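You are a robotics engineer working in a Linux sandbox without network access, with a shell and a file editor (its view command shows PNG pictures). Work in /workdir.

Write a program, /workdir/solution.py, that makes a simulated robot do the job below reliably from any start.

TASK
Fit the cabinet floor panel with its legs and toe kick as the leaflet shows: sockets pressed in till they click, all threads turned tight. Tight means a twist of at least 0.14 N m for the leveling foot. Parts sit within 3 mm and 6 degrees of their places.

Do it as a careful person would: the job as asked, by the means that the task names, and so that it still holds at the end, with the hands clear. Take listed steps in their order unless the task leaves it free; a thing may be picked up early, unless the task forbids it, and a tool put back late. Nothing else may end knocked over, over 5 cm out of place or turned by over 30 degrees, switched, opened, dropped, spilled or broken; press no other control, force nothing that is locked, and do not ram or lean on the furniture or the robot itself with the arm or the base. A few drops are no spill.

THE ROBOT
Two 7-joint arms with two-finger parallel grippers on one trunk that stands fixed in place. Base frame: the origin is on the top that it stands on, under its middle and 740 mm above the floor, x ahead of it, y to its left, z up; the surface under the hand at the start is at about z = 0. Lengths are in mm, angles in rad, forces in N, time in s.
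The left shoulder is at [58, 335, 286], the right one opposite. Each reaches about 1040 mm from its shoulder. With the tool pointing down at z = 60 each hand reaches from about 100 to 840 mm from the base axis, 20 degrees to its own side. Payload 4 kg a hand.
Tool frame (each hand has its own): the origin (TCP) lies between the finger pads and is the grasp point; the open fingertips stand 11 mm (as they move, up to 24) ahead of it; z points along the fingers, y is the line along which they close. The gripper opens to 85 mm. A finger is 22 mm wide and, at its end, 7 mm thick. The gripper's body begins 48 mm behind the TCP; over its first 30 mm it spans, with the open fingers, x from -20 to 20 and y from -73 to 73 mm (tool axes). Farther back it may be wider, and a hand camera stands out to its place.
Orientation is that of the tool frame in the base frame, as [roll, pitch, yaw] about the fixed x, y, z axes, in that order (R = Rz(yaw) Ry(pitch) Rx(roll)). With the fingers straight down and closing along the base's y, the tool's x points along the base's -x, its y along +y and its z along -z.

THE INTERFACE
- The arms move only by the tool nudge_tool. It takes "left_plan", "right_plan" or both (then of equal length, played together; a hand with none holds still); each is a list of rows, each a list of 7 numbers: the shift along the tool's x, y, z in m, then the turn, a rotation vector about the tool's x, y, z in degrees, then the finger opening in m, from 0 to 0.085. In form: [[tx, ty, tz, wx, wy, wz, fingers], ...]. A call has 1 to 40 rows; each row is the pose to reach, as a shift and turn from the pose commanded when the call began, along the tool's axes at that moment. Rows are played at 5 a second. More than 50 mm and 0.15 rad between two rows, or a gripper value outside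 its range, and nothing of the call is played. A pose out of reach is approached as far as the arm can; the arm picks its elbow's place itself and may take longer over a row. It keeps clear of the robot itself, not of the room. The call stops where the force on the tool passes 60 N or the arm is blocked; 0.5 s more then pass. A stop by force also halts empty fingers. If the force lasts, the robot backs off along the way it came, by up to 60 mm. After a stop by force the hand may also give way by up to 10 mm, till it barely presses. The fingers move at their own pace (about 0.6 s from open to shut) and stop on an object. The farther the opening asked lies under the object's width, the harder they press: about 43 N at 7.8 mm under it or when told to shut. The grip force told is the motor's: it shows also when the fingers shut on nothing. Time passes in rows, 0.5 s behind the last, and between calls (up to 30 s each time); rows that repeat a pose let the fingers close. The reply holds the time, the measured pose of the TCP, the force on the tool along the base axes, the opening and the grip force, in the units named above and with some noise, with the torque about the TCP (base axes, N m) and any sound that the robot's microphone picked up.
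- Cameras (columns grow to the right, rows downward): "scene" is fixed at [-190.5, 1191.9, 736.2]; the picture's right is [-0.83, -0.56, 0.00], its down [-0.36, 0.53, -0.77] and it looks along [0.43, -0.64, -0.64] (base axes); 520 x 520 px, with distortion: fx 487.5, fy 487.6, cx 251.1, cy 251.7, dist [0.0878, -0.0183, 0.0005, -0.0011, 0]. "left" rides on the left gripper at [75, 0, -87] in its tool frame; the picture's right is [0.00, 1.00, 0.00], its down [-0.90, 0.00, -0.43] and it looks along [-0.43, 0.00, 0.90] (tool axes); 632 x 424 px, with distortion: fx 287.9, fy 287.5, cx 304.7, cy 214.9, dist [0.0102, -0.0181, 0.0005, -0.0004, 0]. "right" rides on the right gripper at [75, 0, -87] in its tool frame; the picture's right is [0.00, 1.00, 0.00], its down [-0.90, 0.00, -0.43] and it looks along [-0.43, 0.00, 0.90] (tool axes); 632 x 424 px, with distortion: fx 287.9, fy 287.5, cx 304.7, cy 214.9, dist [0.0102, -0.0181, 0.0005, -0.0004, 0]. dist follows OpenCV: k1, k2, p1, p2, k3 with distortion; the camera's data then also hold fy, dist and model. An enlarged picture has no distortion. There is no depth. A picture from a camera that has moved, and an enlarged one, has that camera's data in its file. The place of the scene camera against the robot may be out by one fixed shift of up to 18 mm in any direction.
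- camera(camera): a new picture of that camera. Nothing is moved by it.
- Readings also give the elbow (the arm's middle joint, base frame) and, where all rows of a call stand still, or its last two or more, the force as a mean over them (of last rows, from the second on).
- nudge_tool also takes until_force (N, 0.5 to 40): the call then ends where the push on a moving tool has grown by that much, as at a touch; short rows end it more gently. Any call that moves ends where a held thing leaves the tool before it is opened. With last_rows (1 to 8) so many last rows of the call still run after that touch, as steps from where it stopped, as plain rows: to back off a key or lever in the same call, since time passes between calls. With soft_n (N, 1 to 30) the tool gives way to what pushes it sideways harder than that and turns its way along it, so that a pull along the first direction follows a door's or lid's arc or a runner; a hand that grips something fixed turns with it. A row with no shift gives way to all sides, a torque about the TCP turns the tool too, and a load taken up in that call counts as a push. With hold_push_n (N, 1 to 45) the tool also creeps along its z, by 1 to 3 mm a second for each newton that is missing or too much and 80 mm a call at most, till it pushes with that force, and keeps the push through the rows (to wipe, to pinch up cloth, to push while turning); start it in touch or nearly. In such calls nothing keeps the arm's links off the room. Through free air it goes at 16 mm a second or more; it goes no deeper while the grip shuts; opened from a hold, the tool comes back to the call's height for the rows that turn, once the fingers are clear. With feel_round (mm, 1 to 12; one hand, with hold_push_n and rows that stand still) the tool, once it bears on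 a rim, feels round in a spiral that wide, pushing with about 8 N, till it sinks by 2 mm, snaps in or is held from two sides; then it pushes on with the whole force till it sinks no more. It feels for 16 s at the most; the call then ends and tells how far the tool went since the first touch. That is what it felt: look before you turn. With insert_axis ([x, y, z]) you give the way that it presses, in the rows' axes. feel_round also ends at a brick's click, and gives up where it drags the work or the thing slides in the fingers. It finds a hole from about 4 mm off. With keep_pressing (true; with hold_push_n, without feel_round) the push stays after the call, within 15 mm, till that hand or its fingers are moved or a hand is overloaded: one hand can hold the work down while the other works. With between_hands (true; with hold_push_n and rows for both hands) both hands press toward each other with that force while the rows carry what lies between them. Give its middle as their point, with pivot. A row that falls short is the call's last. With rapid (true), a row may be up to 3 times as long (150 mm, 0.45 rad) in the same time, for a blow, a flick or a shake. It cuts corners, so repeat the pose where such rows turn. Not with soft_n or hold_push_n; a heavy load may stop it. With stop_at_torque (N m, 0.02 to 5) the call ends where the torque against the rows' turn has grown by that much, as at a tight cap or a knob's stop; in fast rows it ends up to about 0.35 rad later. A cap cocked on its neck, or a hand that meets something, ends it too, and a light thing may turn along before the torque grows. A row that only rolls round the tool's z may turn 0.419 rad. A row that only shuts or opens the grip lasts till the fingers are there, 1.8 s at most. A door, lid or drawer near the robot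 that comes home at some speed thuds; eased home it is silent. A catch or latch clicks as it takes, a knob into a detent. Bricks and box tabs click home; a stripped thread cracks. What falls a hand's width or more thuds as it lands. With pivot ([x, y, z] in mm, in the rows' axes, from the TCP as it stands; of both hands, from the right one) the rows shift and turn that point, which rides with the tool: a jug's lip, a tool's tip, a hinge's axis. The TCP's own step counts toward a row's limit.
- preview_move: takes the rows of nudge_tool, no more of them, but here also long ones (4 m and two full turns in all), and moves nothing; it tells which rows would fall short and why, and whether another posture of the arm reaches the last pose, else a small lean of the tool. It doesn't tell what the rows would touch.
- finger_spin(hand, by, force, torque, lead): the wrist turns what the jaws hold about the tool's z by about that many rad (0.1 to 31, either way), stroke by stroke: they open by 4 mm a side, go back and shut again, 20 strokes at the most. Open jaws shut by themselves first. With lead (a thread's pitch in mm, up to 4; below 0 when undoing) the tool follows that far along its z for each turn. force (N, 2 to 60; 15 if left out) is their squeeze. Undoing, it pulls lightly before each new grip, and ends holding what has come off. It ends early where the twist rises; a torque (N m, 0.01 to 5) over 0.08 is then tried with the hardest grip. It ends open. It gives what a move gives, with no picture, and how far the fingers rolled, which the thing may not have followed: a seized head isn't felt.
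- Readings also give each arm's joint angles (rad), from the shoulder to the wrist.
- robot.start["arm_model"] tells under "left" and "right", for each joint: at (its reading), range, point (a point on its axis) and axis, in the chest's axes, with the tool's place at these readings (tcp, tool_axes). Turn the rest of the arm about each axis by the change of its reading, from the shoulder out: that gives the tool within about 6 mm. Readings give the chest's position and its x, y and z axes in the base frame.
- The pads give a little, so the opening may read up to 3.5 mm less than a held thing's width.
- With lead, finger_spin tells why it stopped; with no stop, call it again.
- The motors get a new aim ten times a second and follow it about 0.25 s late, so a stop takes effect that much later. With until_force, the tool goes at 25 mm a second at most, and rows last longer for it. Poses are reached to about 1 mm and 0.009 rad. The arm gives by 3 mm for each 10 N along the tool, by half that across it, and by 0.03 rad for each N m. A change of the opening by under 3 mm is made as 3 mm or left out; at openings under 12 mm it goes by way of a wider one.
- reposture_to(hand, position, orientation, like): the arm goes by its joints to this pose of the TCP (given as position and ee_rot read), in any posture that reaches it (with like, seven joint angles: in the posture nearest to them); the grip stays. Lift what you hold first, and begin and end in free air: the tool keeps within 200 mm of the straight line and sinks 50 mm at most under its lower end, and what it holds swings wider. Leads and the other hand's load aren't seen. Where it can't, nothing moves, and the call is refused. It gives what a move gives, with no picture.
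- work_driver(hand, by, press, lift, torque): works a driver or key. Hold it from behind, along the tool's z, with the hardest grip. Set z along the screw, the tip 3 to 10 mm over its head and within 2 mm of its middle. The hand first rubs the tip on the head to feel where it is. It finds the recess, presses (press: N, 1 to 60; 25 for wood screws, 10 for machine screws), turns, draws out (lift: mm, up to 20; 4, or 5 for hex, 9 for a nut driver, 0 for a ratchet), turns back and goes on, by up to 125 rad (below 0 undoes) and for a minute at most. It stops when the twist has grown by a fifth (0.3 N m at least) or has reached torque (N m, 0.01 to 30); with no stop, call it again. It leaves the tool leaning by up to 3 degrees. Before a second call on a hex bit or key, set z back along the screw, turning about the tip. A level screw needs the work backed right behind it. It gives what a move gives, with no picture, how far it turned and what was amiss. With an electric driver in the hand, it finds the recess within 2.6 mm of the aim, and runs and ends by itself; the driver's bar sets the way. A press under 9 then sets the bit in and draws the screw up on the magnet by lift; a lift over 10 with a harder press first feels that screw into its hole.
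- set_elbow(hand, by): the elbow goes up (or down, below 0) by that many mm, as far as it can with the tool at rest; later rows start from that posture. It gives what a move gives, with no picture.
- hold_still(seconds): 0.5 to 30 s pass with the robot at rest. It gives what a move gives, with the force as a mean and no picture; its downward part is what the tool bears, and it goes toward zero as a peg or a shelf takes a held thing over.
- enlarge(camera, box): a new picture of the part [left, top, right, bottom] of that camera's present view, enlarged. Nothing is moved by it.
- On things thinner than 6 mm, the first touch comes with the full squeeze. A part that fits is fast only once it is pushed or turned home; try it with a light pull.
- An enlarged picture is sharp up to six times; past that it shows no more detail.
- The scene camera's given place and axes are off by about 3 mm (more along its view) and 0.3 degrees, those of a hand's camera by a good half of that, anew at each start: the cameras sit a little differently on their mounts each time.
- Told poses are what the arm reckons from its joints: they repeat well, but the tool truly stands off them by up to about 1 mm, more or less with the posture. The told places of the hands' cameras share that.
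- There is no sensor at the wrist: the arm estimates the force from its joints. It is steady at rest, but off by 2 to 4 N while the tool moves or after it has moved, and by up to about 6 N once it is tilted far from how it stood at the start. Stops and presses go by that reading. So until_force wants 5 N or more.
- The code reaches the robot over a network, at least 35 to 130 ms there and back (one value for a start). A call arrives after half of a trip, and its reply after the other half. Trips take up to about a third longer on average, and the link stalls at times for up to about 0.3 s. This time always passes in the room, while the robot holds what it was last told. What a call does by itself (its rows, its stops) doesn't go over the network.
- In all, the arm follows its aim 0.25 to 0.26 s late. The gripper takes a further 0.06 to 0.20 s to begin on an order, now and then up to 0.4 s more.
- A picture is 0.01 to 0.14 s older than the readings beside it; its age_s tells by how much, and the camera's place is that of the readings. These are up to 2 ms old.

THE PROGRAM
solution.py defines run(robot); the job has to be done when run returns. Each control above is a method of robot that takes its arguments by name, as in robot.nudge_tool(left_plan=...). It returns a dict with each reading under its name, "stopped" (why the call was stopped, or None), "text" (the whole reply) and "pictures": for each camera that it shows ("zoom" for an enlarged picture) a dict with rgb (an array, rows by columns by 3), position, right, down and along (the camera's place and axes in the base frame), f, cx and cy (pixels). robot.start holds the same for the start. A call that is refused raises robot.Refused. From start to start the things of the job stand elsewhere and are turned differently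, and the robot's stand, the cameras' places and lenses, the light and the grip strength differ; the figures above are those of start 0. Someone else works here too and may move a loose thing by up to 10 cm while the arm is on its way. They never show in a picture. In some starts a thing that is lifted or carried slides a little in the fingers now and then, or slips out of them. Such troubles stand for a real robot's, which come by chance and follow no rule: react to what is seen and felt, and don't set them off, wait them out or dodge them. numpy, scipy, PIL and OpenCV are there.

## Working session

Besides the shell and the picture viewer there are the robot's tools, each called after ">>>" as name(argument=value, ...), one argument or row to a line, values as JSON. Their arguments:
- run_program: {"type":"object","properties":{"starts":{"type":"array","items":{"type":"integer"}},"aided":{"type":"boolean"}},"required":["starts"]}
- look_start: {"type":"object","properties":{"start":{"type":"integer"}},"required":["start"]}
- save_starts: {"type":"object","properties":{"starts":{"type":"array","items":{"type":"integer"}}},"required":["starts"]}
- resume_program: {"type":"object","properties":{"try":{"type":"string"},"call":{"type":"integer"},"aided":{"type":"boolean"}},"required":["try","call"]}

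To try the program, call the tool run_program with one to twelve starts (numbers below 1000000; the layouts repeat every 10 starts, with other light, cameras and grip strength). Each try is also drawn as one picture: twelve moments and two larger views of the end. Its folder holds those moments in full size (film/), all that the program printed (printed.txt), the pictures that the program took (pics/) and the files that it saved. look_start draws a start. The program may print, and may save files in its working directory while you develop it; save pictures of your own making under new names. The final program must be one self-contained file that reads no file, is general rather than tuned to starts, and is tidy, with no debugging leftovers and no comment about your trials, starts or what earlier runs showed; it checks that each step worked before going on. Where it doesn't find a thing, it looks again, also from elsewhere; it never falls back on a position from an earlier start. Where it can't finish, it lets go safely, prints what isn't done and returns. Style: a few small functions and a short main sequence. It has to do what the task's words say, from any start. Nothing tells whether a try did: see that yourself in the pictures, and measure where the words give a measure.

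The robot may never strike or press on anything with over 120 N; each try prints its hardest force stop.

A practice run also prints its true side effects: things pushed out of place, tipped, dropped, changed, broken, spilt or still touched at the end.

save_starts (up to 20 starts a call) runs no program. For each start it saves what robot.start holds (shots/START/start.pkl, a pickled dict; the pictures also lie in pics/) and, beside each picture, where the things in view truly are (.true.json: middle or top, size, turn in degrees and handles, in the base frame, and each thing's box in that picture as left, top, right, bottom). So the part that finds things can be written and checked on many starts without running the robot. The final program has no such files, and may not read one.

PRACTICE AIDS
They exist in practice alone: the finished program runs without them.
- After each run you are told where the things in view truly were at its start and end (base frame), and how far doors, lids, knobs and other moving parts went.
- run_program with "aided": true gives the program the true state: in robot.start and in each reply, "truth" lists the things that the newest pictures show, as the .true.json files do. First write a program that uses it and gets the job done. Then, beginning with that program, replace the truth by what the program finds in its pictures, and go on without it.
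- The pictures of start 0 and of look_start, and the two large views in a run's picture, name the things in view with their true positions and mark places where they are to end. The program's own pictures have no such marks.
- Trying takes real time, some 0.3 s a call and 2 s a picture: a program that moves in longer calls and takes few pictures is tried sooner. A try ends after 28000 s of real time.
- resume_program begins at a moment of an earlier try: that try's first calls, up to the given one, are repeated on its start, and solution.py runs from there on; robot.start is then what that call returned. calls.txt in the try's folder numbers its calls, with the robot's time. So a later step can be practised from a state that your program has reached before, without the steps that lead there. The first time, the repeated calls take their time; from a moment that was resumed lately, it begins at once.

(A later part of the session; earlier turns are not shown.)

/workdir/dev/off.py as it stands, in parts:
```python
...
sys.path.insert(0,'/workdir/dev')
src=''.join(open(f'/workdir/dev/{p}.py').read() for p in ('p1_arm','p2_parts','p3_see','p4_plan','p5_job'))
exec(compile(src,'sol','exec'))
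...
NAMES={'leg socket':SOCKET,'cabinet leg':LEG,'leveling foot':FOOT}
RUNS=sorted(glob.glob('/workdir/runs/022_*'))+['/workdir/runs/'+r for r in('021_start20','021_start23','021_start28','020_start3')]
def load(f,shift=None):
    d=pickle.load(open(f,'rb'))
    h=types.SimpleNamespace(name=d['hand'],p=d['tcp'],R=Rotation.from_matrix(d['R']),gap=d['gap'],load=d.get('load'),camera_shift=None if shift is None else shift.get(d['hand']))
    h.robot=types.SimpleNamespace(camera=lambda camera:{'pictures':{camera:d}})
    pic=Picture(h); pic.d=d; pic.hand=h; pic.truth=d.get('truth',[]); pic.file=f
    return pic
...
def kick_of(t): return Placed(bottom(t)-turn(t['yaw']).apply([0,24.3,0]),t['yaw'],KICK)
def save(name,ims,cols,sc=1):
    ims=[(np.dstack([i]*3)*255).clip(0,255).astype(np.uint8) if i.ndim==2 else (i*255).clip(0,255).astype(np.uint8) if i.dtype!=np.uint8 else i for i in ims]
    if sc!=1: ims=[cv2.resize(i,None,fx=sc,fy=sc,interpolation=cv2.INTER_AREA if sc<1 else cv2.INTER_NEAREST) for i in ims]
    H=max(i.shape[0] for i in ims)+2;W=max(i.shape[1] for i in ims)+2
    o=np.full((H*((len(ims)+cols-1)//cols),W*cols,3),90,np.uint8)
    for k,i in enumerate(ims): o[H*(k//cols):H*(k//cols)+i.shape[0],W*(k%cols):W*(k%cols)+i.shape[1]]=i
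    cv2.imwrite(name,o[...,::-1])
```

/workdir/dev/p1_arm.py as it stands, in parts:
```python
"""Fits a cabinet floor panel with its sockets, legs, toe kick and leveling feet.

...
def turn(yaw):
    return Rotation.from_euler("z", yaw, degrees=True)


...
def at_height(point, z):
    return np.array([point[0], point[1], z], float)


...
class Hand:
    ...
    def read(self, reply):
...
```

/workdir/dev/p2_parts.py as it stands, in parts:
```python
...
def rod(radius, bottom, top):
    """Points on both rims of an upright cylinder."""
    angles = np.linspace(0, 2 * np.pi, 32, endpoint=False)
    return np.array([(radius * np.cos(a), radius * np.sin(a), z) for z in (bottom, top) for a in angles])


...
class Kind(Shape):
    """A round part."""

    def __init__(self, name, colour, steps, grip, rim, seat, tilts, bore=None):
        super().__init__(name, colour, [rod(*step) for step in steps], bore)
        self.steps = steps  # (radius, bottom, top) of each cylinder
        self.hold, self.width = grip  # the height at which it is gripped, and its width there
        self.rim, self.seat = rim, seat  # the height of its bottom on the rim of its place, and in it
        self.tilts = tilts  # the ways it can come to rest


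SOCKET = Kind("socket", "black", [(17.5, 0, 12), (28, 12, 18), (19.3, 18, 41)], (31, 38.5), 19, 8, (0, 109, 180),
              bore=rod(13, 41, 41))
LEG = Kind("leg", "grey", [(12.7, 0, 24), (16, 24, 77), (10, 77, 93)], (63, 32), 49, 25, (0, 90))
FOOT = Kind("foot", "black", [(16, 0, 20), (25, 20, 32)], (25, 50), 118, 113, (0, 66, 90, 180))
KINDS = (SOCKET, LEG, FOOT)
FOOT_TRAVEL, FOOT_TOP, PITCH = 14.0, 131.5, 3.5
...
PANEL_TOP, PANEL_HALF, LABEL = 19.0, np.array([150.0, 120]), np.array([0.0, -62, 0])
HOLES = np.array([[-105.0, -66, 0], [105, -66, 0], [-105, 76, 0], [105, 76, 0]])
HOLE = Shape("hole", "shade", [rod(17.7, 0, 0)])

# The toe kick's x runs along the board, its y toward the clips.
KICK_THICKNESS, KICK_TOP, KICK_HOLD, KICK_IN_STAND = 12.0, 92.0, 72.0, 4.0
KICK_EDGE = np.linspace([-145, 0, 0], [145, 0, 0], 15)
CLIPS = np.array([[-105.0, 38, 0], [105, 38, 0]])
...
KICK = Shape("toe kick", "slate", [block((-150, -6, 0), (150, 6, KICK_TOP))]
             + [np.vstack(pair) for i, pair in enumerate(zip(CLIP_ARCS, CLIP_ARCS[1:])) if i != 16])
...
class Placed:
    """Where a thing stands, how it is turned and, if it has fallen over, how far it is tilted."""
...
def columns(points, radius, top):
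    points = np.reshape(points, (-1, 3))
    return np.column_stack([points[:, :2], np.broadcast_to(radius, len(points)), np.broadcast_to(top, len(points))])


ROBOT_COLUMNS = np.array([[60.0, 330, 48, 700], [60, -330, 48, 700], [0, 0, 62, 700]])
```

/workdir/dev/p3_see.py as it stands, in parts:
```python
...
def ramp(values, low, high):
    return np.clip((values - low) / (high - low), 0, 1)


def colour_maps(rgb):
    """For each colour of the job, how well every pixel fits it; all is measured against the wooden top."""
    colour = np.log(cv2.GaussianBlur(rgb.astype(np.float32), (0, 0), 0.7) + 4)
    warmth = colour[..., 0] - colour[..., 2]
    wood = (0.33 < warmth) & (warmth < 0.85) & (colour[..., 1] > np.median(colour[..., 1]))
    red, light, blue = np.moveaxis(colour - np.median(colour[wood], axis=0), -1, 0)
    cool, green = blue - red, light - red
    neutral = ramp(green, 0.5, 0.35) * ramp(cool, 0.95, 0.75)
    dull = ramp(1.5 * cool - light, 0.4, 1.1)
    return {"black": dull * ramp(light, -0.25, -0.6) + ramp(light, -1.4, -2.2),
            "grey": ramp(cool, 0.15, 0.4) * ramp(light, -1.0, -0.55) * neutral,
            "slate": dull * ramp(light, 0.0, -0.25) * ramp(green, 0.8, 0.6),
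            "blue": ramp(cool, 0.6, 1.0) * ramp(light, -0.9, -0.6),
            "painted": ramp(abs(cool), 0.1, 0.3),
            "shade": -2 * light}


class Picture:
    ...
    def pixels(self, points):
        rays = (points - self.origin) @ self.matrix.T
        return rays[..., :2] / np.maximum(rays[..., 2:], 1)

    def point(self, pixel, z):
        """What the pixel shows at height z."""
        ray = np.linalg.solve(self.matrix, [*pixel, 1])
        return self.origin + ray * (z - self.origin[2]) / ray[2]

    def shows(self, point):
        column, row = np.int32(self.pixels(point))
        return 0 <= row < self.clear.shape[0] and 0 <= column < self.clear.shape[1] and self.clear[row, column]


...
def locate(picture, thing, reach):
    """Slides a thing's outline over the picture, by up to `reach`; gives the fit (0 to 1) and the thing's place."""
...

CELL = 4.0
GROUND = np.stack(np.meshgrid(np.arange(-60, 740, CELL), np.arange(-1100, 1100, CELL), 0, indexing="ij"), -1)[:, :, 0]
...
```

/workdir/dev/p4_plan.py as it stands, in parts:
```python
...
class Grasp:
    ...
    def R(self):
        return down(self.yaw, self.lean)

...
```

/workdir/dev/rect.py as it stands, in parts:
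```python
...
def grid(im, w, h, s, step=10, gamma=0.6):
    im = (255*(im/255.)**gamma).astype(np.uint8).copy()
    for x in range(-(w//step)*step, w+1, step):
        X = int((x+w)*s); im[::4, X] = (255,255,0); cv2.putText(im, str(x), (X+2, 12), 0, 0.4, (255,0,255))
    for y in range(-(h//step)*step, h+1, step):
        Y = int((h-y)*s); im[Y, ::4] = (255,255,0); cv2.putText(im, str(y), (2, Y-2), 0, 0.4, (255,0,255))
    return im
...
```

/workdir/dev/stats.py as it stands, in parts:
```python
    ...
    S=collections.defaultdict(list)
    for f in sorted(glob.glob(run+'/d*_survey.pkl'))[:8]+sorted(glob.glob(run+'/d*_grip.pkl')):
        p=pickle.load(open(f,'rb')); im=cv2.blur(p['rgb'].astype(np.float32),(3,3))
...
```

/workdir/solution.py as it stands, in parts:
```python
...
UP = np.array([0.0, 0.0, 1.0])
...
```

View /workdir/m.png

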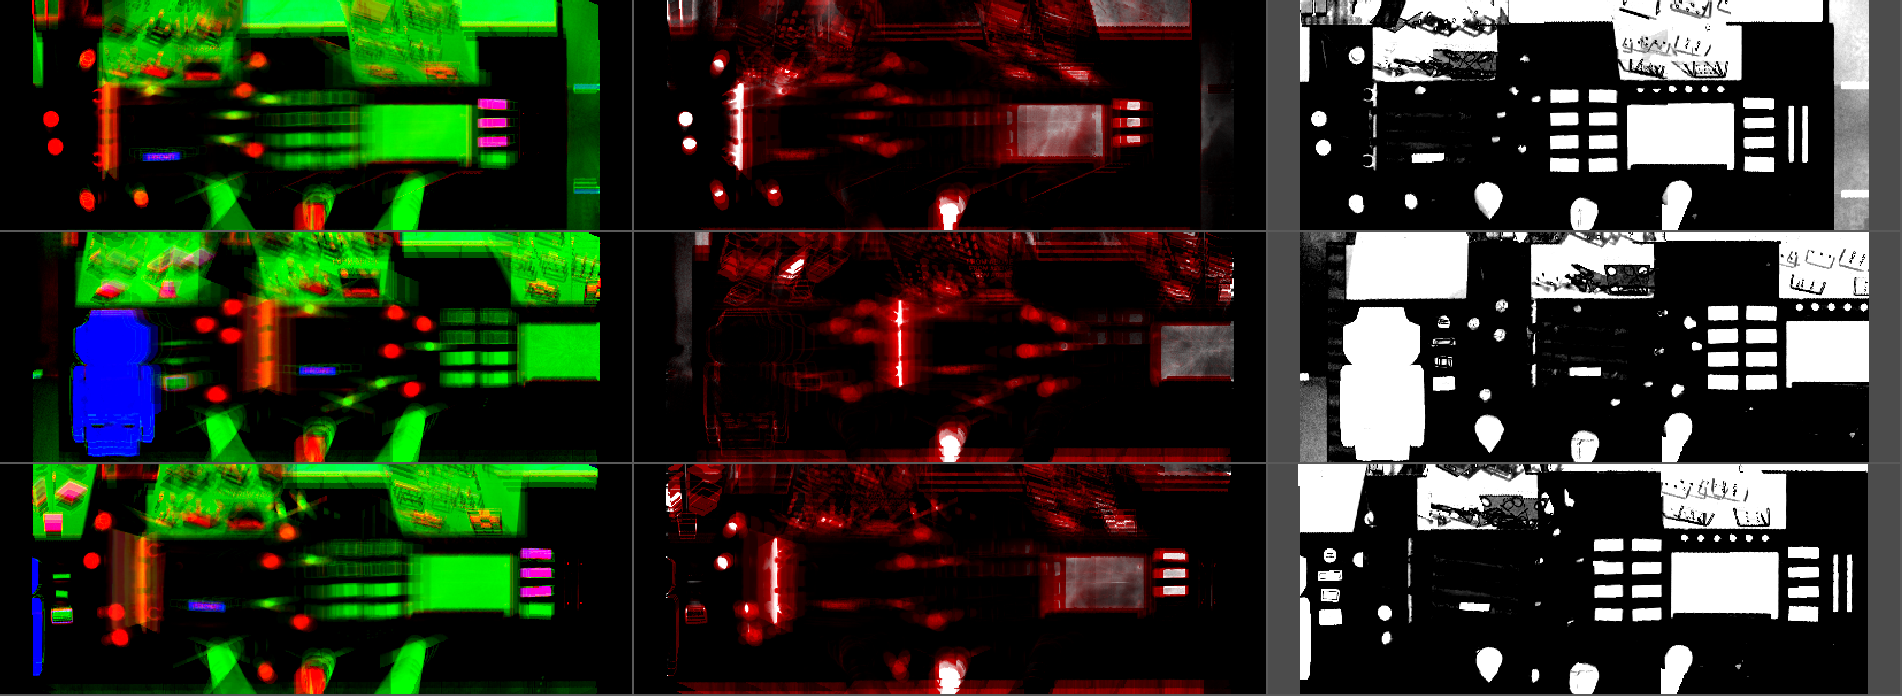

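```bash
cd /workdir; cat >> dev/p2_parts.py <<'E'


@dataclass
class Job:
    """What is known of the work top."""
    hands: list
    holes: np.ndarray = None  # where each hole was last seen
    kick: Placed = None
    loose: list = field(default_factory=list)
    vacant: list = field(default_factory=list)  # spots that parts were taken from
    leaflets: np.ndarray = None  # as columns
    stacks: list = field(default_factory=lambda: [0] * 4)  # how many parts each hole has
    tight: set = field(default_factory=set)
    kick_fitted: bool = False
    upset: set = field(default_factory=set)  # kinds of which a part may have fallen over

    @property
    def panel(self):
        seen, plan = ((points - points.mean(0)) @ [1, 1j, 0] for points in (self.holes, HOLES))
        yaw = np.angle(np.vdot(plan, seen), deg=True)
        return Placed(self.holes.mean(0) - turn(yaw).apply(HOLES.mean(0)), yaw)

    def wanted(self, kind):
        return sum(n <= KINDS.index(kind) for n in self.stacks)

    def open_holes(self, kind):
        return [i for i, n in enumerate(self.stacks) if n == KINDS.index(kind)]

    def station(self, hole, p):
        """What shows on top at a hole that lies at p."""
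        if not self.stacks[hole]:
            return Placed(at_height(p, PANEL_TOP), kind=HOLE)
        kind = KINDS[self.stacks[hole] - 1]
        return Placed(at_height(p, kind.seat - FOOT_TRAVEL * (hole in self.tight)), kind=kind)

    def ground(self, p):
        """The point under p on the panel or the work top."""
        panel = self.panel
        on_panel = all(abs(turn(-panel.yaw).apply(p - panel.p)[:2]) < PANEL_HALF)
        return at_height(p, PANEL_TOP * on_panel)

    def kick_place(self):
        return Placed(self.panel.point([0, HOLES[0, 1] - CLIPS[0, 1], PANEL_TOP]), self.panel.yaw, KICK)

    def obstacles(self, *leave_out):
        """All that stands up, as columns; things and hole numbers can be left out."""
        parts = [part for part in self.loose if part not in leave_out]
        parts += [Placed(at_height(self.holes[i], kind.seat), kind=kind)
                  for i, n in enumerate(self.stacks) if i not in leave_out for kind in KINDS[:n]]
        found = [ROBOT_COLUMNS, self.leaflets]
        found += [columns(part.point([0, 0, (bottom + top) / 2]), radius, part.point(piece)[:, 2].max())
                  for part in parts for (radius, bottom, top), piece in zip(part.kind.steps, part.kind.pieces)]
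        if self.kick is not None and self.kick not in leave_out:
            top = self.kick.p[2] + KICK_TOP
            found += [columns(self.kick.point(KICK_EDGE), 8, top), columns(self.kick.point(CLIPS), 21, top - 40)]
        return np.vstack(found)
E
python - <<'E'
s=open('/workdir/dev/p2_parts.py').read()
s=s.replace('''steps, grip, rim, seat, tilts, bore=None):''','''steps, grip, waist, rim, seat, tilts, bore=None):''')
s=s.replace('''        self.hold, self.width = grip  # the height at which it is gripped, and its width there
''','''        self.hold, self.width = grip  # the height at which it is gripped, and its width there
        self.waist, self.girth = waist  # the same when it has fallen over
''')
s=s.replace('''SOCKET = Kind("socket", "black", [(17.5, 0, 12), (28, 12, 18), (19.3, 18, 41)], (31, 38.5), 19, 8, (0, 109, 180),
              bore=rod(13, 41, 41))
LEG = Kind("leg", "grey", [(12.7, 0, 24), (16, 24, 77), (10, 77, 93)], (63, 32), 49, 25, (0, 90))
FOOT = Kind("foot", "black", [(16, 0, 20), (25, 20, 32)], (25, 50), 118, 113, (0, 66, 90, 180))
''','''SOCKET = Kind("socket", "black", [(17.5, 0, 12), (28, 12, 18), (19.3, 18, 41)], grip=(31, 38.5), waist=(15, 56),
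              rim=19, seat=8, tilts=(0, 109, 180), bore=rod(13, 41, 41))
LEG = Kind("leg", "grey", [(12.7, 0, 24), (16, 24, 77), (10, 77, 93)], grip=(63, 32), waist=(56, 32),
           rim=49, seat=25, tilts=(0, 90))
FOOT = Kind("foot", "black", [(16, 0, 20), (25, 20, 32)], grip=(25, 50), waist=(25, 50),
            rim=118, seat=113, tilts=(0, 66, 90, 180))
''')
s=s.replace('12.0, 92.0, 72.0, 4.0','12.0, 92.0, 72.0, 3.0')
open('/workdir/dev/p2_parts.py','w').write(s)
s=open('/workdir/dev/p3_see.py').read()
s=s.replace('''"black": dull * ramp(light, -0.25, -0.6) + ramp''','''"black": dull * ramp(light, -0.25, -0.6) * ramp(cool, 1.2, 0.9) + ramp''')
s=s[:s.index('CELL = 4.0')]+'''def best(results):
    return max(results, key=lambda result: result[0], default=(0, None))


def confirm(pictures, thing, reach):
    """Locates a thing in the nearest pictures that show it; the fit counts only as far as they agree."""
    views = sorted((view for view in pictures if view.shows(thing.p)), key=lambda view: norm(view.origin - thing.p))[:3]
    if not views:
        return 0, thing
    for reach in (reach, 2):
        found = sorted((locate(view, thing, reach) for view in views), key=lambda result: -result[0])[:2]
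        thing = replace(thing, p=np.mean([seen.p for _, seen in found], axis=0))
    return np.mean([fit for fit, _ in found]), thing


def refine(pictures, thing, reach):
    """As confirm, and finds the yaw too where the thing shows one."""
    fit, thing = confirm(pictures, thing, reach)
    for step in (8, 4, 2, 1, 0.5) if thing.kind is KICK or thing.tilt % 180 else ():
        turned = [confirm(pictures, replace(thing, yaw=thing.yaw + by), reach) for by in (-step, step)]
        fit, thing = best([(fit, thing)] + turned)
    return fit, thing


CELL = 4.0
GROUND = np.stack(np.meshgrid(np.arange(-60, 740, CELL), np.arange(-1100, 1100, CELL), 0, indexing="ij"), -1)[:, :, 0]
STEEP_ROWS = 280  # the part of a picture that looks nearly straight down
GOOD_FIT = 0.45


def from_above(pictures, colour, heights):
    """Per picture and height, that colour's map laid over the ground, masked where it does not show."""
    layers = []
    for picture, z in product(pictures, heights):
        image = np.where(picture.clear, np.minimum(picture.maps[colour], 1), np.nan)[:STEEP_ROWS]
        where = np.float32(picture.pixels(GROUND + z * UP))
        layers.append(cv2.remap(image, where, None, cv2.INTER_NEAREST, borderValue=np.nan))
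    return np.ma.masked_invalid(layers)


def spots(plan, length, width, count):
    """The places and yaws at which a patch of that size stands out most from what is around it."""
    half = int((length / 2 + 30) / CELL)
    x, y = np.mgrid[-half:half + 1, -half:half + 1] * CELL
    yaws, contrasts = range(0, 180 if length > width else 1, 5), []
    for yaw in yaws:
        offset = (x + 1j * y) * np.exp(-1j * np.radians(yaw))
        outside = np.maximum(abs(offset.real) - length / 2, abs(offset.imag) - width / 2)
        patch, ring = outside <= 0, abs(outside - 20) < 8
        contrasts.append(cv2.filter2D(plan.filled(0), -1, patch / patch.sum() - ring / ring.sum()))
    contrast = np.max(contrasts, axis=0)
    peaks = np.argwhere((contrast == ndimage.maximum_filter(contrast, 9)) & (contrast > 0.15))
    peaks = sorted(map(tuple, peaks), key=lambda peak: -contrast[peak])[:count]
    return [(GROUND[peak], yaws[np.argmax([layer[peak] for layer in contrasts])]) for peak in peaks]


def fit_panel(job, pictures, guess, reach):
    """Fits the hole pattern; gives how many holes agree, where they are, and the camera's error."""
    seen = []
    for picture, hole in product(pictures, range(4)):
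        station = job.station(hole, guess.point(HOLES[hole]))
        if picture.shows(station.p):
            fit, found = locate(picture, station, reach)
            seen += [(hole, picture, found.p)] * int(fit > GOOD_FIT)

    def misses(x):
        holes, errors = Placed(at_height(x, 0), x[2]).point(HOLES), [x[3:] / 20]
        for hole, picture, p in seen:
            shift, ray = picture.R.apply(x[3:]), p - picture.origin
            errors.append(at_height(p + shift - ray * shift[2] / ray[2], 0) - holes[hole])
        return np.concatenate(errors)

    x = least_squares(misses, [*guess.p[:2], guess.yaw, 0, 0, 0], loss="soft_l1").x
    agreeing = {hole for (hole, _, _), miss in zip(seen, misses(x).reshape(-1, 3)[1:]) if norm(miss) < 4}
    return len(agreeing), Placed(at_height(x, 0), x[2]).point(HOLES), x[3:]


def find_panel(job, pictures):
    guesses = [] if job.holes is None else [job.panel]
    for (p, yaw), flip in product(spots(from_above(pictures, "blue", [PANEL_TOP]).mean(0), 130, 30, 4), (0, 180)):
        guesses.append(Placed(p - turn(yaw + flip).apply(LABEL), yaw + flip))
    count, holes, _ = best([(0, None, None)] + [fit_panel(job, pictures, guess, 18) for guess in guesses])
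    return holes if count >= 3 else None


def find_leaflets(pictures):
    """Wide painted areas at the back of the top, as columns that rise like a leaflet on its stand."""
    painted = (from_above(pictures, "painted", [3]).min(0).filled(0) > 0.3) & (GROUND[..., 0] > 300)
    solid = cv2.morphologyEx(np.uint8(painted), cv2.MORPH_CLOSE, np.ones((9, 21)))
    wide = cv2.morphologyEx(solid, cv2.MORPH_OPEN, np.ones((11, 61)))
    tops = np.minimum(20 + 1.8 * CELL * np.cumsum(wide, axis=0), 270)
    rim = (wide > 0) & (cv2.erode(wide, np.ones((3, 3))) == 0)
    chosen = (wide > 0) & (np.indices(wide.shape) % 5 == 0).all(0) | rim & (np.indices(wide.shape).sum(0) % 3 == 0)
    return columns(GROUND[chosen], 4, tops[chosen])


def find_kick(pictures):
    plan = from_above(pictures, "slate", [25, 55, 85]).min(0)
    guesses = [Placed(p + KICK_IN_STAND * UP, yaw + flip, KICK)
               for p, yaw in spots(plan, 300, 12, 3) for flip in (0, 180)]
    fit, kick = best(refine(pictures, guess, 20) for guess in guesses)
    return kick if fit > GOOD_FIT else None


def poses(job, kind, p):
    """The ways in which a part of that kind may rest at p."""
    return [Placed(p, yaw, kind, tilt) for tilt in (kind.tilts if kind in job.upset else [0])
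            for yaw in range(0, 360 if tilt % 180 else 1, 20)]


def find_parts(job, pictures):
    """The parts that are still to be fitted; a dropped one may lie on its side, or already in its place."""
    taken = np.vstack([job.leaflets, ROBOT_COLUMNS, columns(job.holes, 25, 0)])
    groups = [[Placed(at_height(job.holes[i], kind.seat), kind=kind)] for kind in job.upset for i in job.open_holes(kind)]
    for colour, heights, size in (("black", [15, 28], 40), ("grey", [25, 50, 80], 20)):
        for p, _ in spots(from_above(pictures, colour, heights).mean(0), size, size, 40):
            if (norm(taken[:, :2] - p[:2], axis=1) - taken[:, 2]).min() > 10:
                groups.append([pose for kind in KINDS if kind.colour == colour and job.wanted(kind)
                               for pose in poses(job, kind, job.ground(p))])
    results = [best(confirm(pictures, pose, 25) for pose in group) for group in groups if group]
    parts = []
    for fit, part in sorted(results, key=lambda result: -result[0]):
        DEBUG.append((fit, part))
        room = sum(other.kind is part.kind for other in parts) < job.wanted(part.kind)
        if fit > GOOD_FIT and room and all(norm((part.p - other.p)[:2]) > 28 for other in parts):
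            parts.append(refine(pictures, part, 5)[1])
    return parts
DEBUG = []
'''
open('/workdir/dev/p3_see.py','w').write(s)
E
cat > dev/offsurvey.py <<'E'
src=open('/workdir/dev/off.py').read().replace(",'p4_plan','p5_job'","")
exec(src)
ims=[]; SH={}
for run in RUNS:
    ps=[load(f) for f in sorted(glob.glob(run+'/d*_survey.pkl'))[:8]]
    T={(t['name'],tuple(t['centre'])):t for p in ps for t in p.truth}.values()
    job=Job([]); t0=time.time()
    job.holes=find_panel(job,ps)
    tp=[t for t in T if t['name']=='cabinet floor panel'][0]
    line=f"{run[-7:]} panel {(job.panel.p-bottom(tp))[:2]} {job.panel.yaw-tp['yaw']:.1f}"
    cal=[load(f) for f in sorted(glob.glob(run+'/d*_calib.pkl'))]; SH[run]={}
    for h in('left','right'):
        c=[p for p in cal if p.hand.name==h][:2]
        if c:
            n,holes,sh=fit_panel(job,c,job.panel,12); SH[run][h]=sh; j=Job([],holes)
            line+=f" | {h[0]} {n} {np.round(sh,1)} {np.round((j.panel.p-bottom(tp))[:2],1)} {j.panel.yaw-tp['yaw']:.1f}"
    ps=[load(p.file,SH[run]) for p in ps] if 0 else ps
    job.leaflets=find_leaflets(ps)
    k=find_kick(ps); tk=kick_of([t for t in T if t['name']=='toe kick'][0])
    line+=f"\n   kick {k and (np.round((k.p-tk.p)[:2],1),round((k.yaw-tk.yaw+180)%360-180,1),round(confirm(ps,k,2)[0],2),round(refine(ps,replace(k,yaw=k.yaw+180),10)[0],2))}"
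    DEBUG.clear(); parts=find_parts(job,ps)
    tr=[(NAMES[t['name']],bottom(t)) for t in T if t['name'] in NAMES]
    good=lambda q:min(norm(q.p-p) for k,p in tr if k is q.kind)
    line+=f" parts {len(parts)} maxerr {max(map(good,parts)):.1f}"
    for kind in KINDS:
        line+=f" {kind.name}: {min([max([f for f,q in DEBUG if q.kind is kind and norm(q.p-p)<12]+[0]) for k,p in tr if k is kind]):.2f}/{max([f for f,q in DEBUG if q.kind is kind and good(q)>28]+[0]):.2f}"
    print(line,f'{time.time()-t0:.0f}s')
    im=(from_above(ps,'painted',[3]).min(0).filled(.3)*120).astype(np.uint8); im=np.dstack([im]*3)
    for x,y,r,top in job.leaflets: im[int((x+60)/4),int((y+1100)/4)]=(255,min(255,top),0)
    for q in parts: cv2.circle(im,(int((q.p[1]+1100)/4),int((q.p[0]+60)/4)),6,[(255,0,0),(0,255,0),(0,128,255)][KINDS.index(q.kind)])
    ims.append(im[::-1,::-1])
pickle.dump(SH,open('/tmp/sh.pkl','wb'))
save('/workdir/m.png',ims,3,1.15)
E
python dev/offsurvey.py 2>&1 | sed 's/np.float64//g; s/np.float32//g; s/array//g'
```

```text
start30 panel [0.41 1.31] -0.3 | l 4 [-2.9  1.2 -3.8] [-0.8  0.3] -0.4
   kick (([ 0.5, -2.5]), -0.5, (0.75), (0.68)) parts 11 maxerr 5.9 socket: 0.00/0.44 leg: 0.69/0.56 foot: 0.88/0.54 3s
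start31 panel [1.05 1.42] -0.3 | l 4 [-0.4 -0.7 -2.3] [ 0.  -0.1] -0.1 | r 4 [-0.4  2.1 -0.2] [ 0.2 -1.4] -0.2
   kick (([-0.2,  0.8]), 0.0, (0.81), (0.69)) parts 11 maxerr 295.6 socket: 0.00/0.35 leg: 0.00/0.59 foot: 0.88/0.51 3s
start32 panel [-0.14 -0.25] 0.1 | l 4 [-2.7  2.5  0.5] [ 0.5 -0.1] 0.3 | r 4 [ 1.8  2.6 -2.3] [-0.6 -0.6] -0.0
   kick (([0. , 0.5]), 0.5, (0.78), (0.65)) parts 12 maxerr 440.0 socket: 0.86/0.39 leg: 0.73/0.60 foot: 0.00/0.46 3s
start33 panel [0.14 3.6 ] 0.5 | l 4 [-4.   0.7 -2. ] [-0.6  0.3] 0.5 | r 4 [-0.1  2.6 -2.5] [-0.7  0.4] 0.5
   kick (([-0.1,  1.3]), 0.0, (0.79), (0.68)) parts 11 maxerr 362.4 socket: 0.00/0.24 leg: 0.00/0.60 foot: 0.00/0.47 3s
start34 panel [1.76 1.67] 0.1 | l 4 [-2.  -0.6 -4.8] [-1.  0.] 0.1 | r 4 [ 0.7  1.9 -1.7] [-0.1  0.8] -0.1
   kick (([ 0.6, -0.8]), 0.0, (0.77), (0.68)) parts 10 maxerr 5.6 socket: 0.88/0.25 leg: 0.81/0.60 foot: 0.00/0.44 3s
start35 panel [ 1.98 -0.35] 0.1 | l 4 [-2.3 -0.5 -1.9] [-0.3 -0.9] 0.1 | r 4 [-0.7  3.   0.3] [-0.1 -1. ] 0.0
   kick (([ 2. , -1.4]), 0.0, (0.8), (0.71)) parts 10 maxerr 333.9 socket: 0.00/0.26 leg: 0.76/0.57 foot: 0.00/0.47 3s
start36 panel [-1.26 -0.13] -0.2 | l 4 [ 1.4  1.5 -5.8] [-0.1 -0.1] -0.2 | r 4 [ 1.8  0.7 -3.7] [-1.5 -0.8] -0.1
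   kick (([0.1, 0.2]), 0.0, (0.7), (0.62)) parts 10 maxerr 5.1 socket: 0.00/0.00 leg: 0.70/0.62 foot: 0.00/0.36 3s
start37 panel [-0.55  1.03] -0.3 | l 4 [ 0.6  0.9 -1.9] [-0.2 -0.1] -0.4 | r 4 [ 0.6 -0.4 -0.1] [-0.1 -0. ] -0.3
   kick (([0.9, 1.5]), 0.0, (0.79), (0.7)) parts 10 maxerr 3.4 socket: 0.00/0.27 leg: 0.84/0.61 foot: 0.00/0.43 3s
start38 panel [-0.03 -0.3 ] 0.0 | l 4 [1.1 3.3 0.2] [-0.9  0.5] 0.1 | r 4 [-1.8  3.6  1.4] [-1.   0.2] -0.4
   kick (([-2. ,  0.3]), 0.0, (0.75), (0.71)) parts 11 maxerr 788.9 socket: 0.00/0.32 leg: 0.00/0.61 foot: 0.92/0.49 3s
start39 panel [0.74 0.13] -0.0 | l 4 [ 1.5  0.8 -4. ] [0.4 0.4] -0.1 | r 4 [ 0.8  0.3 -4.9] [0.4 0.6] -0.1
   kick (([2.1, 0.8]), 0.0, (0.78), (0.67)) parts 10 maxerr 5.7 socket: 0.00/0.40 leg: 0.70/0.58 foot: 0.00/0.38 3s
start20 panel [ 0.37 -0.02] -0.3 | l 4 [-2.9 -0.7  0.4] [ 0.1 -0.1] -0.2
   kick (([1.3, 2.4]), 0.0, (0.77), (0.67)) parts 11 maxerr 3.3 socket: 0.00/0.33 leg: 0.73/0.53 foot: 0.90/0.53 3s
start23 panel [1.31 1.88] 0.5 | l 4 [ 0.7  0.6 -1.8] [-0.6  0.3] 0.6 | r 4 [0.4 2.2 1.5] [-0.2  0. ] 0.4
   kick (([0.3, 1.2]), 0.0, (0.8), (0.68)) parts 11 maxerr 5.7 socket: 0.00/0.28 leg: 0.77/0.59 foot: 0.91/0.44 3s
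Traceback (most recent call last):
  File "/workdir/dev/offsurvey.py", line 10, in <module>
    line=f"{run[-7:]} panel {(job.panel.p-bottom(tp))[:2]} {job.panel.yaw-tp['yaw']:.1f}"
                              ^^^^^^^^^
  File "sol", line 260, in panel
  File "sol", line 260, in <genexpr>
AttributeError: 'NoneType' object has no attribute 'mean'
```

View /workdir/m.png

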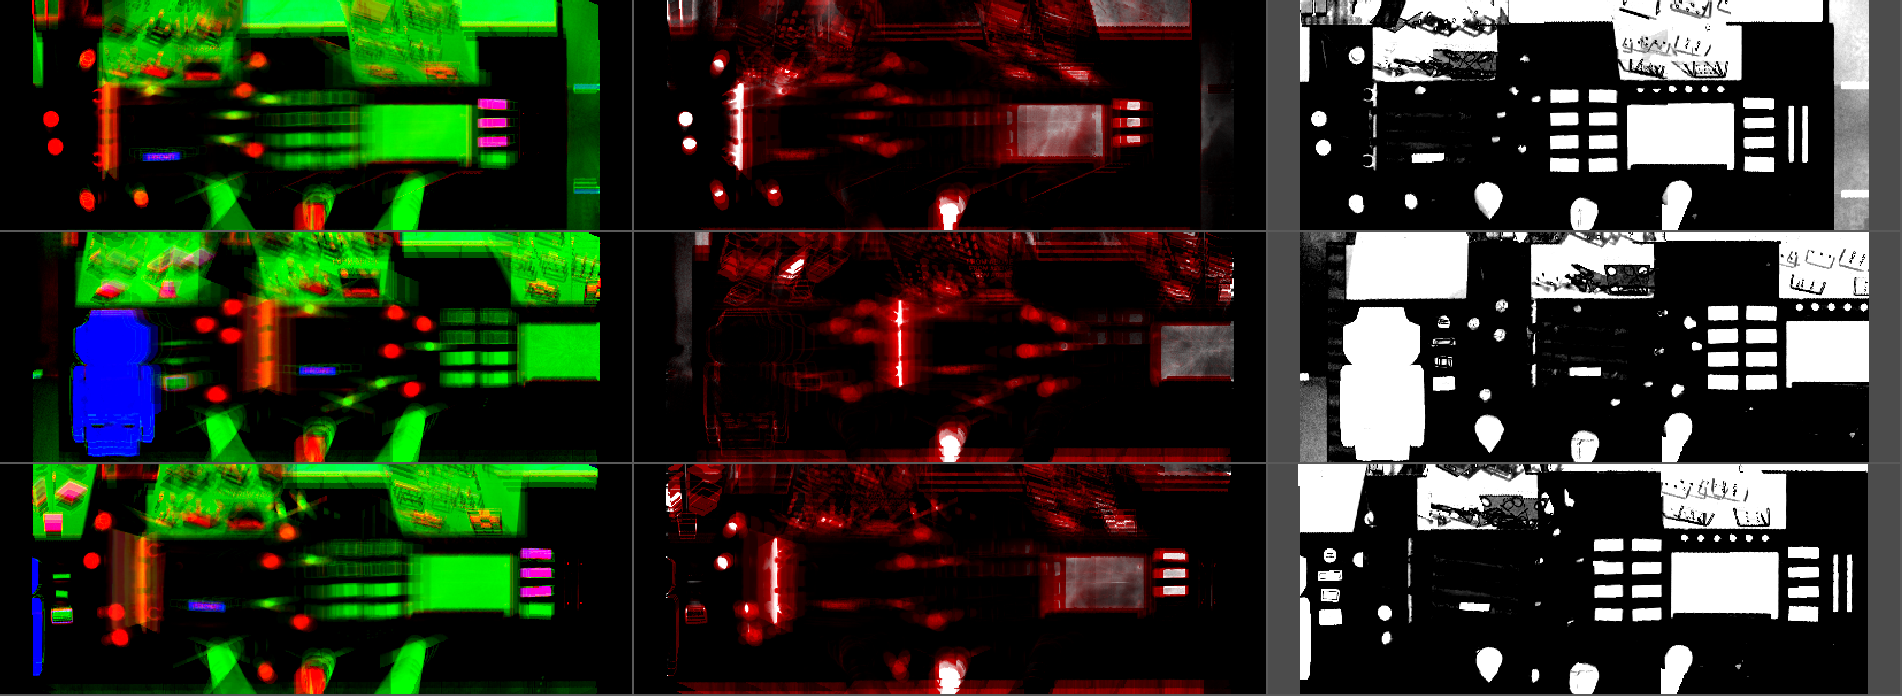

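```bash
cd /workdir; sed -i "s/^    job.holes=find_panel(job,ps)/&\n    if job.holes is None:\n        print('NO PANEL',spots(from_above(ps,'blue',[19]).mean(0),130,30,8)); continue/" dev/offsurvey.py; python dev/offsurvey.py 2>&1 | sed 's/np.float64//g; s/np.float32//g; s/array//g' | tail -3
```

```text
NO PANEL [(([ 92., 976.,   0.]), 0), (([208., 976.,   0.]), 0), (([152., 972.,   0.]), 0), (([152., 976.,   0.]), 0), (([248., 380.,   0.]), 90), (([ 424., -768.,    0.]), 90), (([ 424., -760.,    0.]), 90), (([ 424., -756.,    0.]), 90)]
_start3 panel [0.73 1.55] 0.3 | l 4 [ 0.1  1.3 -3.6] [0.6 1. ] 0.3 | r 4 [ 0.4  3.1 -4.4] [-0.2  0.5] 0.3
   kick (([0.9, 2.8]), 0.0, (0.78), (0.67)) parts 10 maxerr 359.9 socket: 0.00/0.41 leg: 0.00/0.58 foot: 0.00/0.46 3s
```

View /workdir/m.png

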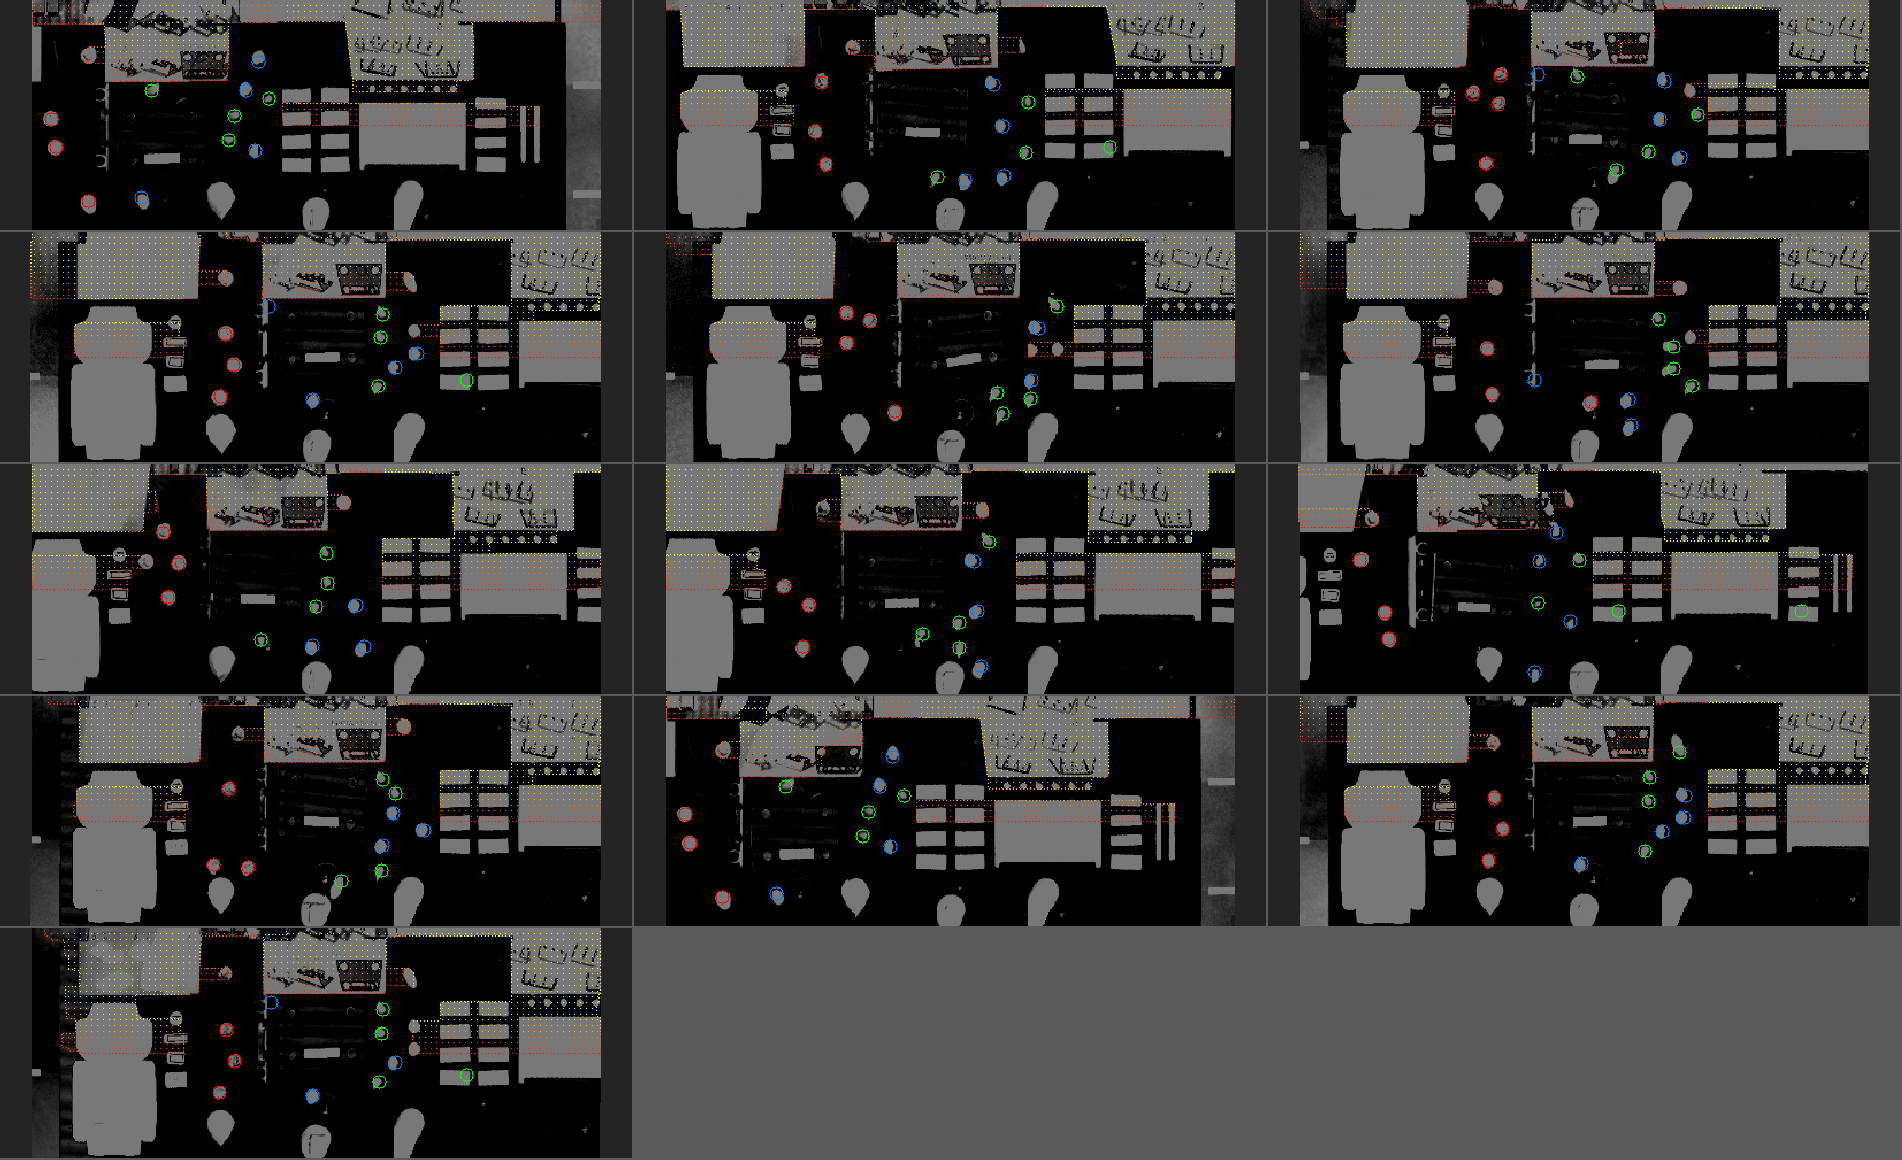

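```bash
cd /workdir; python - <<'E'
s=open('/workdir/dev/p3_see.py').read()
a=s.index('def find_leaflets'); b=s.index('def find_kick')
s=s[:a]+'''def find_leaflets(pictures):
    """The leaflets on their stands, which lean away from the robot, as columns."""
    depths, widths = (grid.ravel() for grid in np.mgrid[-91:97:20, -205:206:20.5])
    found = [columns(p + turn((yaw % 180) - 90).apply(np.column_stack([depths, widths, 0 * depths])), 7,
                     np.minimum(190 + 1.8 * depths, 265))
             for p, yaw in spots(from_above(pictures, "paper", [3]).min(0), 420, 193, 6, 0.3)]
    return np.vstack([np.zeros((0, 4))] + found)


'''+s[b:]
s=s.replace('''def spots(plan, length, width, count):''','''def spots(plan, length, width, count, least=0.15):''')
s=s.replace('''ndimage.maximum_filter(contrast, 9)) & (contrast > 0.15))''','''ndimage.maximum_filter(contrast, int(max(width, 36) / CELL))) & (contrast > least))''')
s=s.replace('130, 30, 4)','130, 30, 8)')
s=s.replace('''            "painted": ramp(abs(cool), 0.1, 0.3),
''','''            "paper": ramp(abs(cool), 0.08, 0.2) * ramp(cool, 1.3, 1.0),
''')
s=s.replace('''ramp(light, -1.0, -0.55) * neutral''','''ramp(light, -1.0, -0.55) * ramp(light, 0.5, 0.3) * neutral''')
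s=s.replace('''"blue": ramp(cool, 0.6, 1.0) * ramp(light, -0.9, -0.6),''','''"blue": ramp(cool, 0.6, 1.0) * ramp(light, -0.9, -0.6) * ramp(green - cool, -0.1, -0.3),''')
open('/workdir/dev/p3_see.py','w').write(s)
s=open('/workdir/dev/offsurvey.py').read()
s=s.replace("'painted'","'paper'").replace("in job.leaflets: im[","in job.leaflets:\n        if -60<x<736 and abs(y)<1096: im[")
s=s.replace('''    line+=f"\\n   kick {k and (np.round((k.p-tk.p)[:2],1),round((k.yaw-tk.yaw+180)%360-180,1),round(confirm(ps,k,2)[0],2),round(refine(ps,replace(k,yaw=k.yaw+180),10)[0],2))}"''',
'''    line=run[-7:]+f" kick {norm((k.p-tk.p)[:2]):.1f} {(k.yaw-tk.yaw+180)%360-180:.1f} {confirm(ps,k,2)[0]:.2f} {refine(ps,replace(k,yaw=k.yaw+180),10)[0]:.2f}"''')
open('/workdir/dev/offsurvey.py','w').write(s)
E
python dev/offsurvey.py 2>&1 | sed 's/np.float64//g; s/np.float32//g; s/array//g'
```

```text
start30 kick 2.5 -0.5 0.75 0.68 parts 12 maxerr 6.7 socket: 0.85/0.44 leg: 0.69/0.53 foot: 0.88/0.54 3s
start31 kick 0.8 0.0 0.81 0.69 parts 12 maxerr 6.7 socket: 0.80/0.35 leg: 0.71/0.51 foot: 0.88/0.51 3s
start32 kick 0.5 0.5 0.78 0.65 parts 12 maxerr 6.4 socket: 0.86/0.40 leg: 0.73/0.56 foot: 0.90/0.46 3s
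start33 kick 1.3 0.0 0.79 0.68 parts 12 maxerr 8.1 socket: 0.85/0.24 leg: 0.82/0.51 foot: 0.91/0.47 3s
start34 kick 1.1 0.0 0.77 0.68 parts 12 maxerr 5.6 socket: 0.88/0.25 leg: 0.81/0.51 foot: 0.93/0.44 3s
start35 kick 2.4 0.0 0.80 0.71 parts 12 maxerr 5.5 socket: 0.90/0.31 leg: 0.76/0.54 foot: 0.89/0.44 3s
start36 kick 0.2 0.0 0.70 0.62 parts 12 maxerr 5.1 socket: 0.86/0.23 leg: 0.70/0.59 foot: 0.78/0.36 3s
start37 kick 1.7 0.0 0.79 0.70 parts 12 maxerr 3.4 socket: 0.81/0.27 leg: 0.84/0.58 foot: 0.82/0.43 3s
start38 kick 2.0 0.0 0.75 0.71 parts 12 maxerr 838.0 socket: 0.86/0.32 leg: 0.42/0.56 foot: 0.92/0.49 3s
start39 kick 2.3 0.0 0.78 0.67 parts 12 maxerr 5.7 socket: 0.86/0.42 leg: 0.70/0.55 foot: 0.89/0.34 3s
start20 kick 2.7 0.0 0.77 0.67 parts 12 maxerr 3.3 socket: 0.87/0.30 leg: 0.73/0.53 foot: 0.90/0.53 3s
start23 kick 1.2 0.0 0.80 0.68 parts 12 maxerr 5.7 socket: 0.80/0.28 leg: 0.78/0.54 foot: 0.91/0.44 3s
start28 kick 4.8 -1.0 0.64 0.64 parts 12 maxerr 8.0 socket: 0.89/0.30 leg: 0.64/0.56 foot: 0.90/0.49 3s
_start3 kick 3.0 0.0 0.78 0.67 parts 12 maxerr 6.2 socket: 0.84/0.28 leg: 0.71/0.54 foot: 0.89/0.46 3s
```

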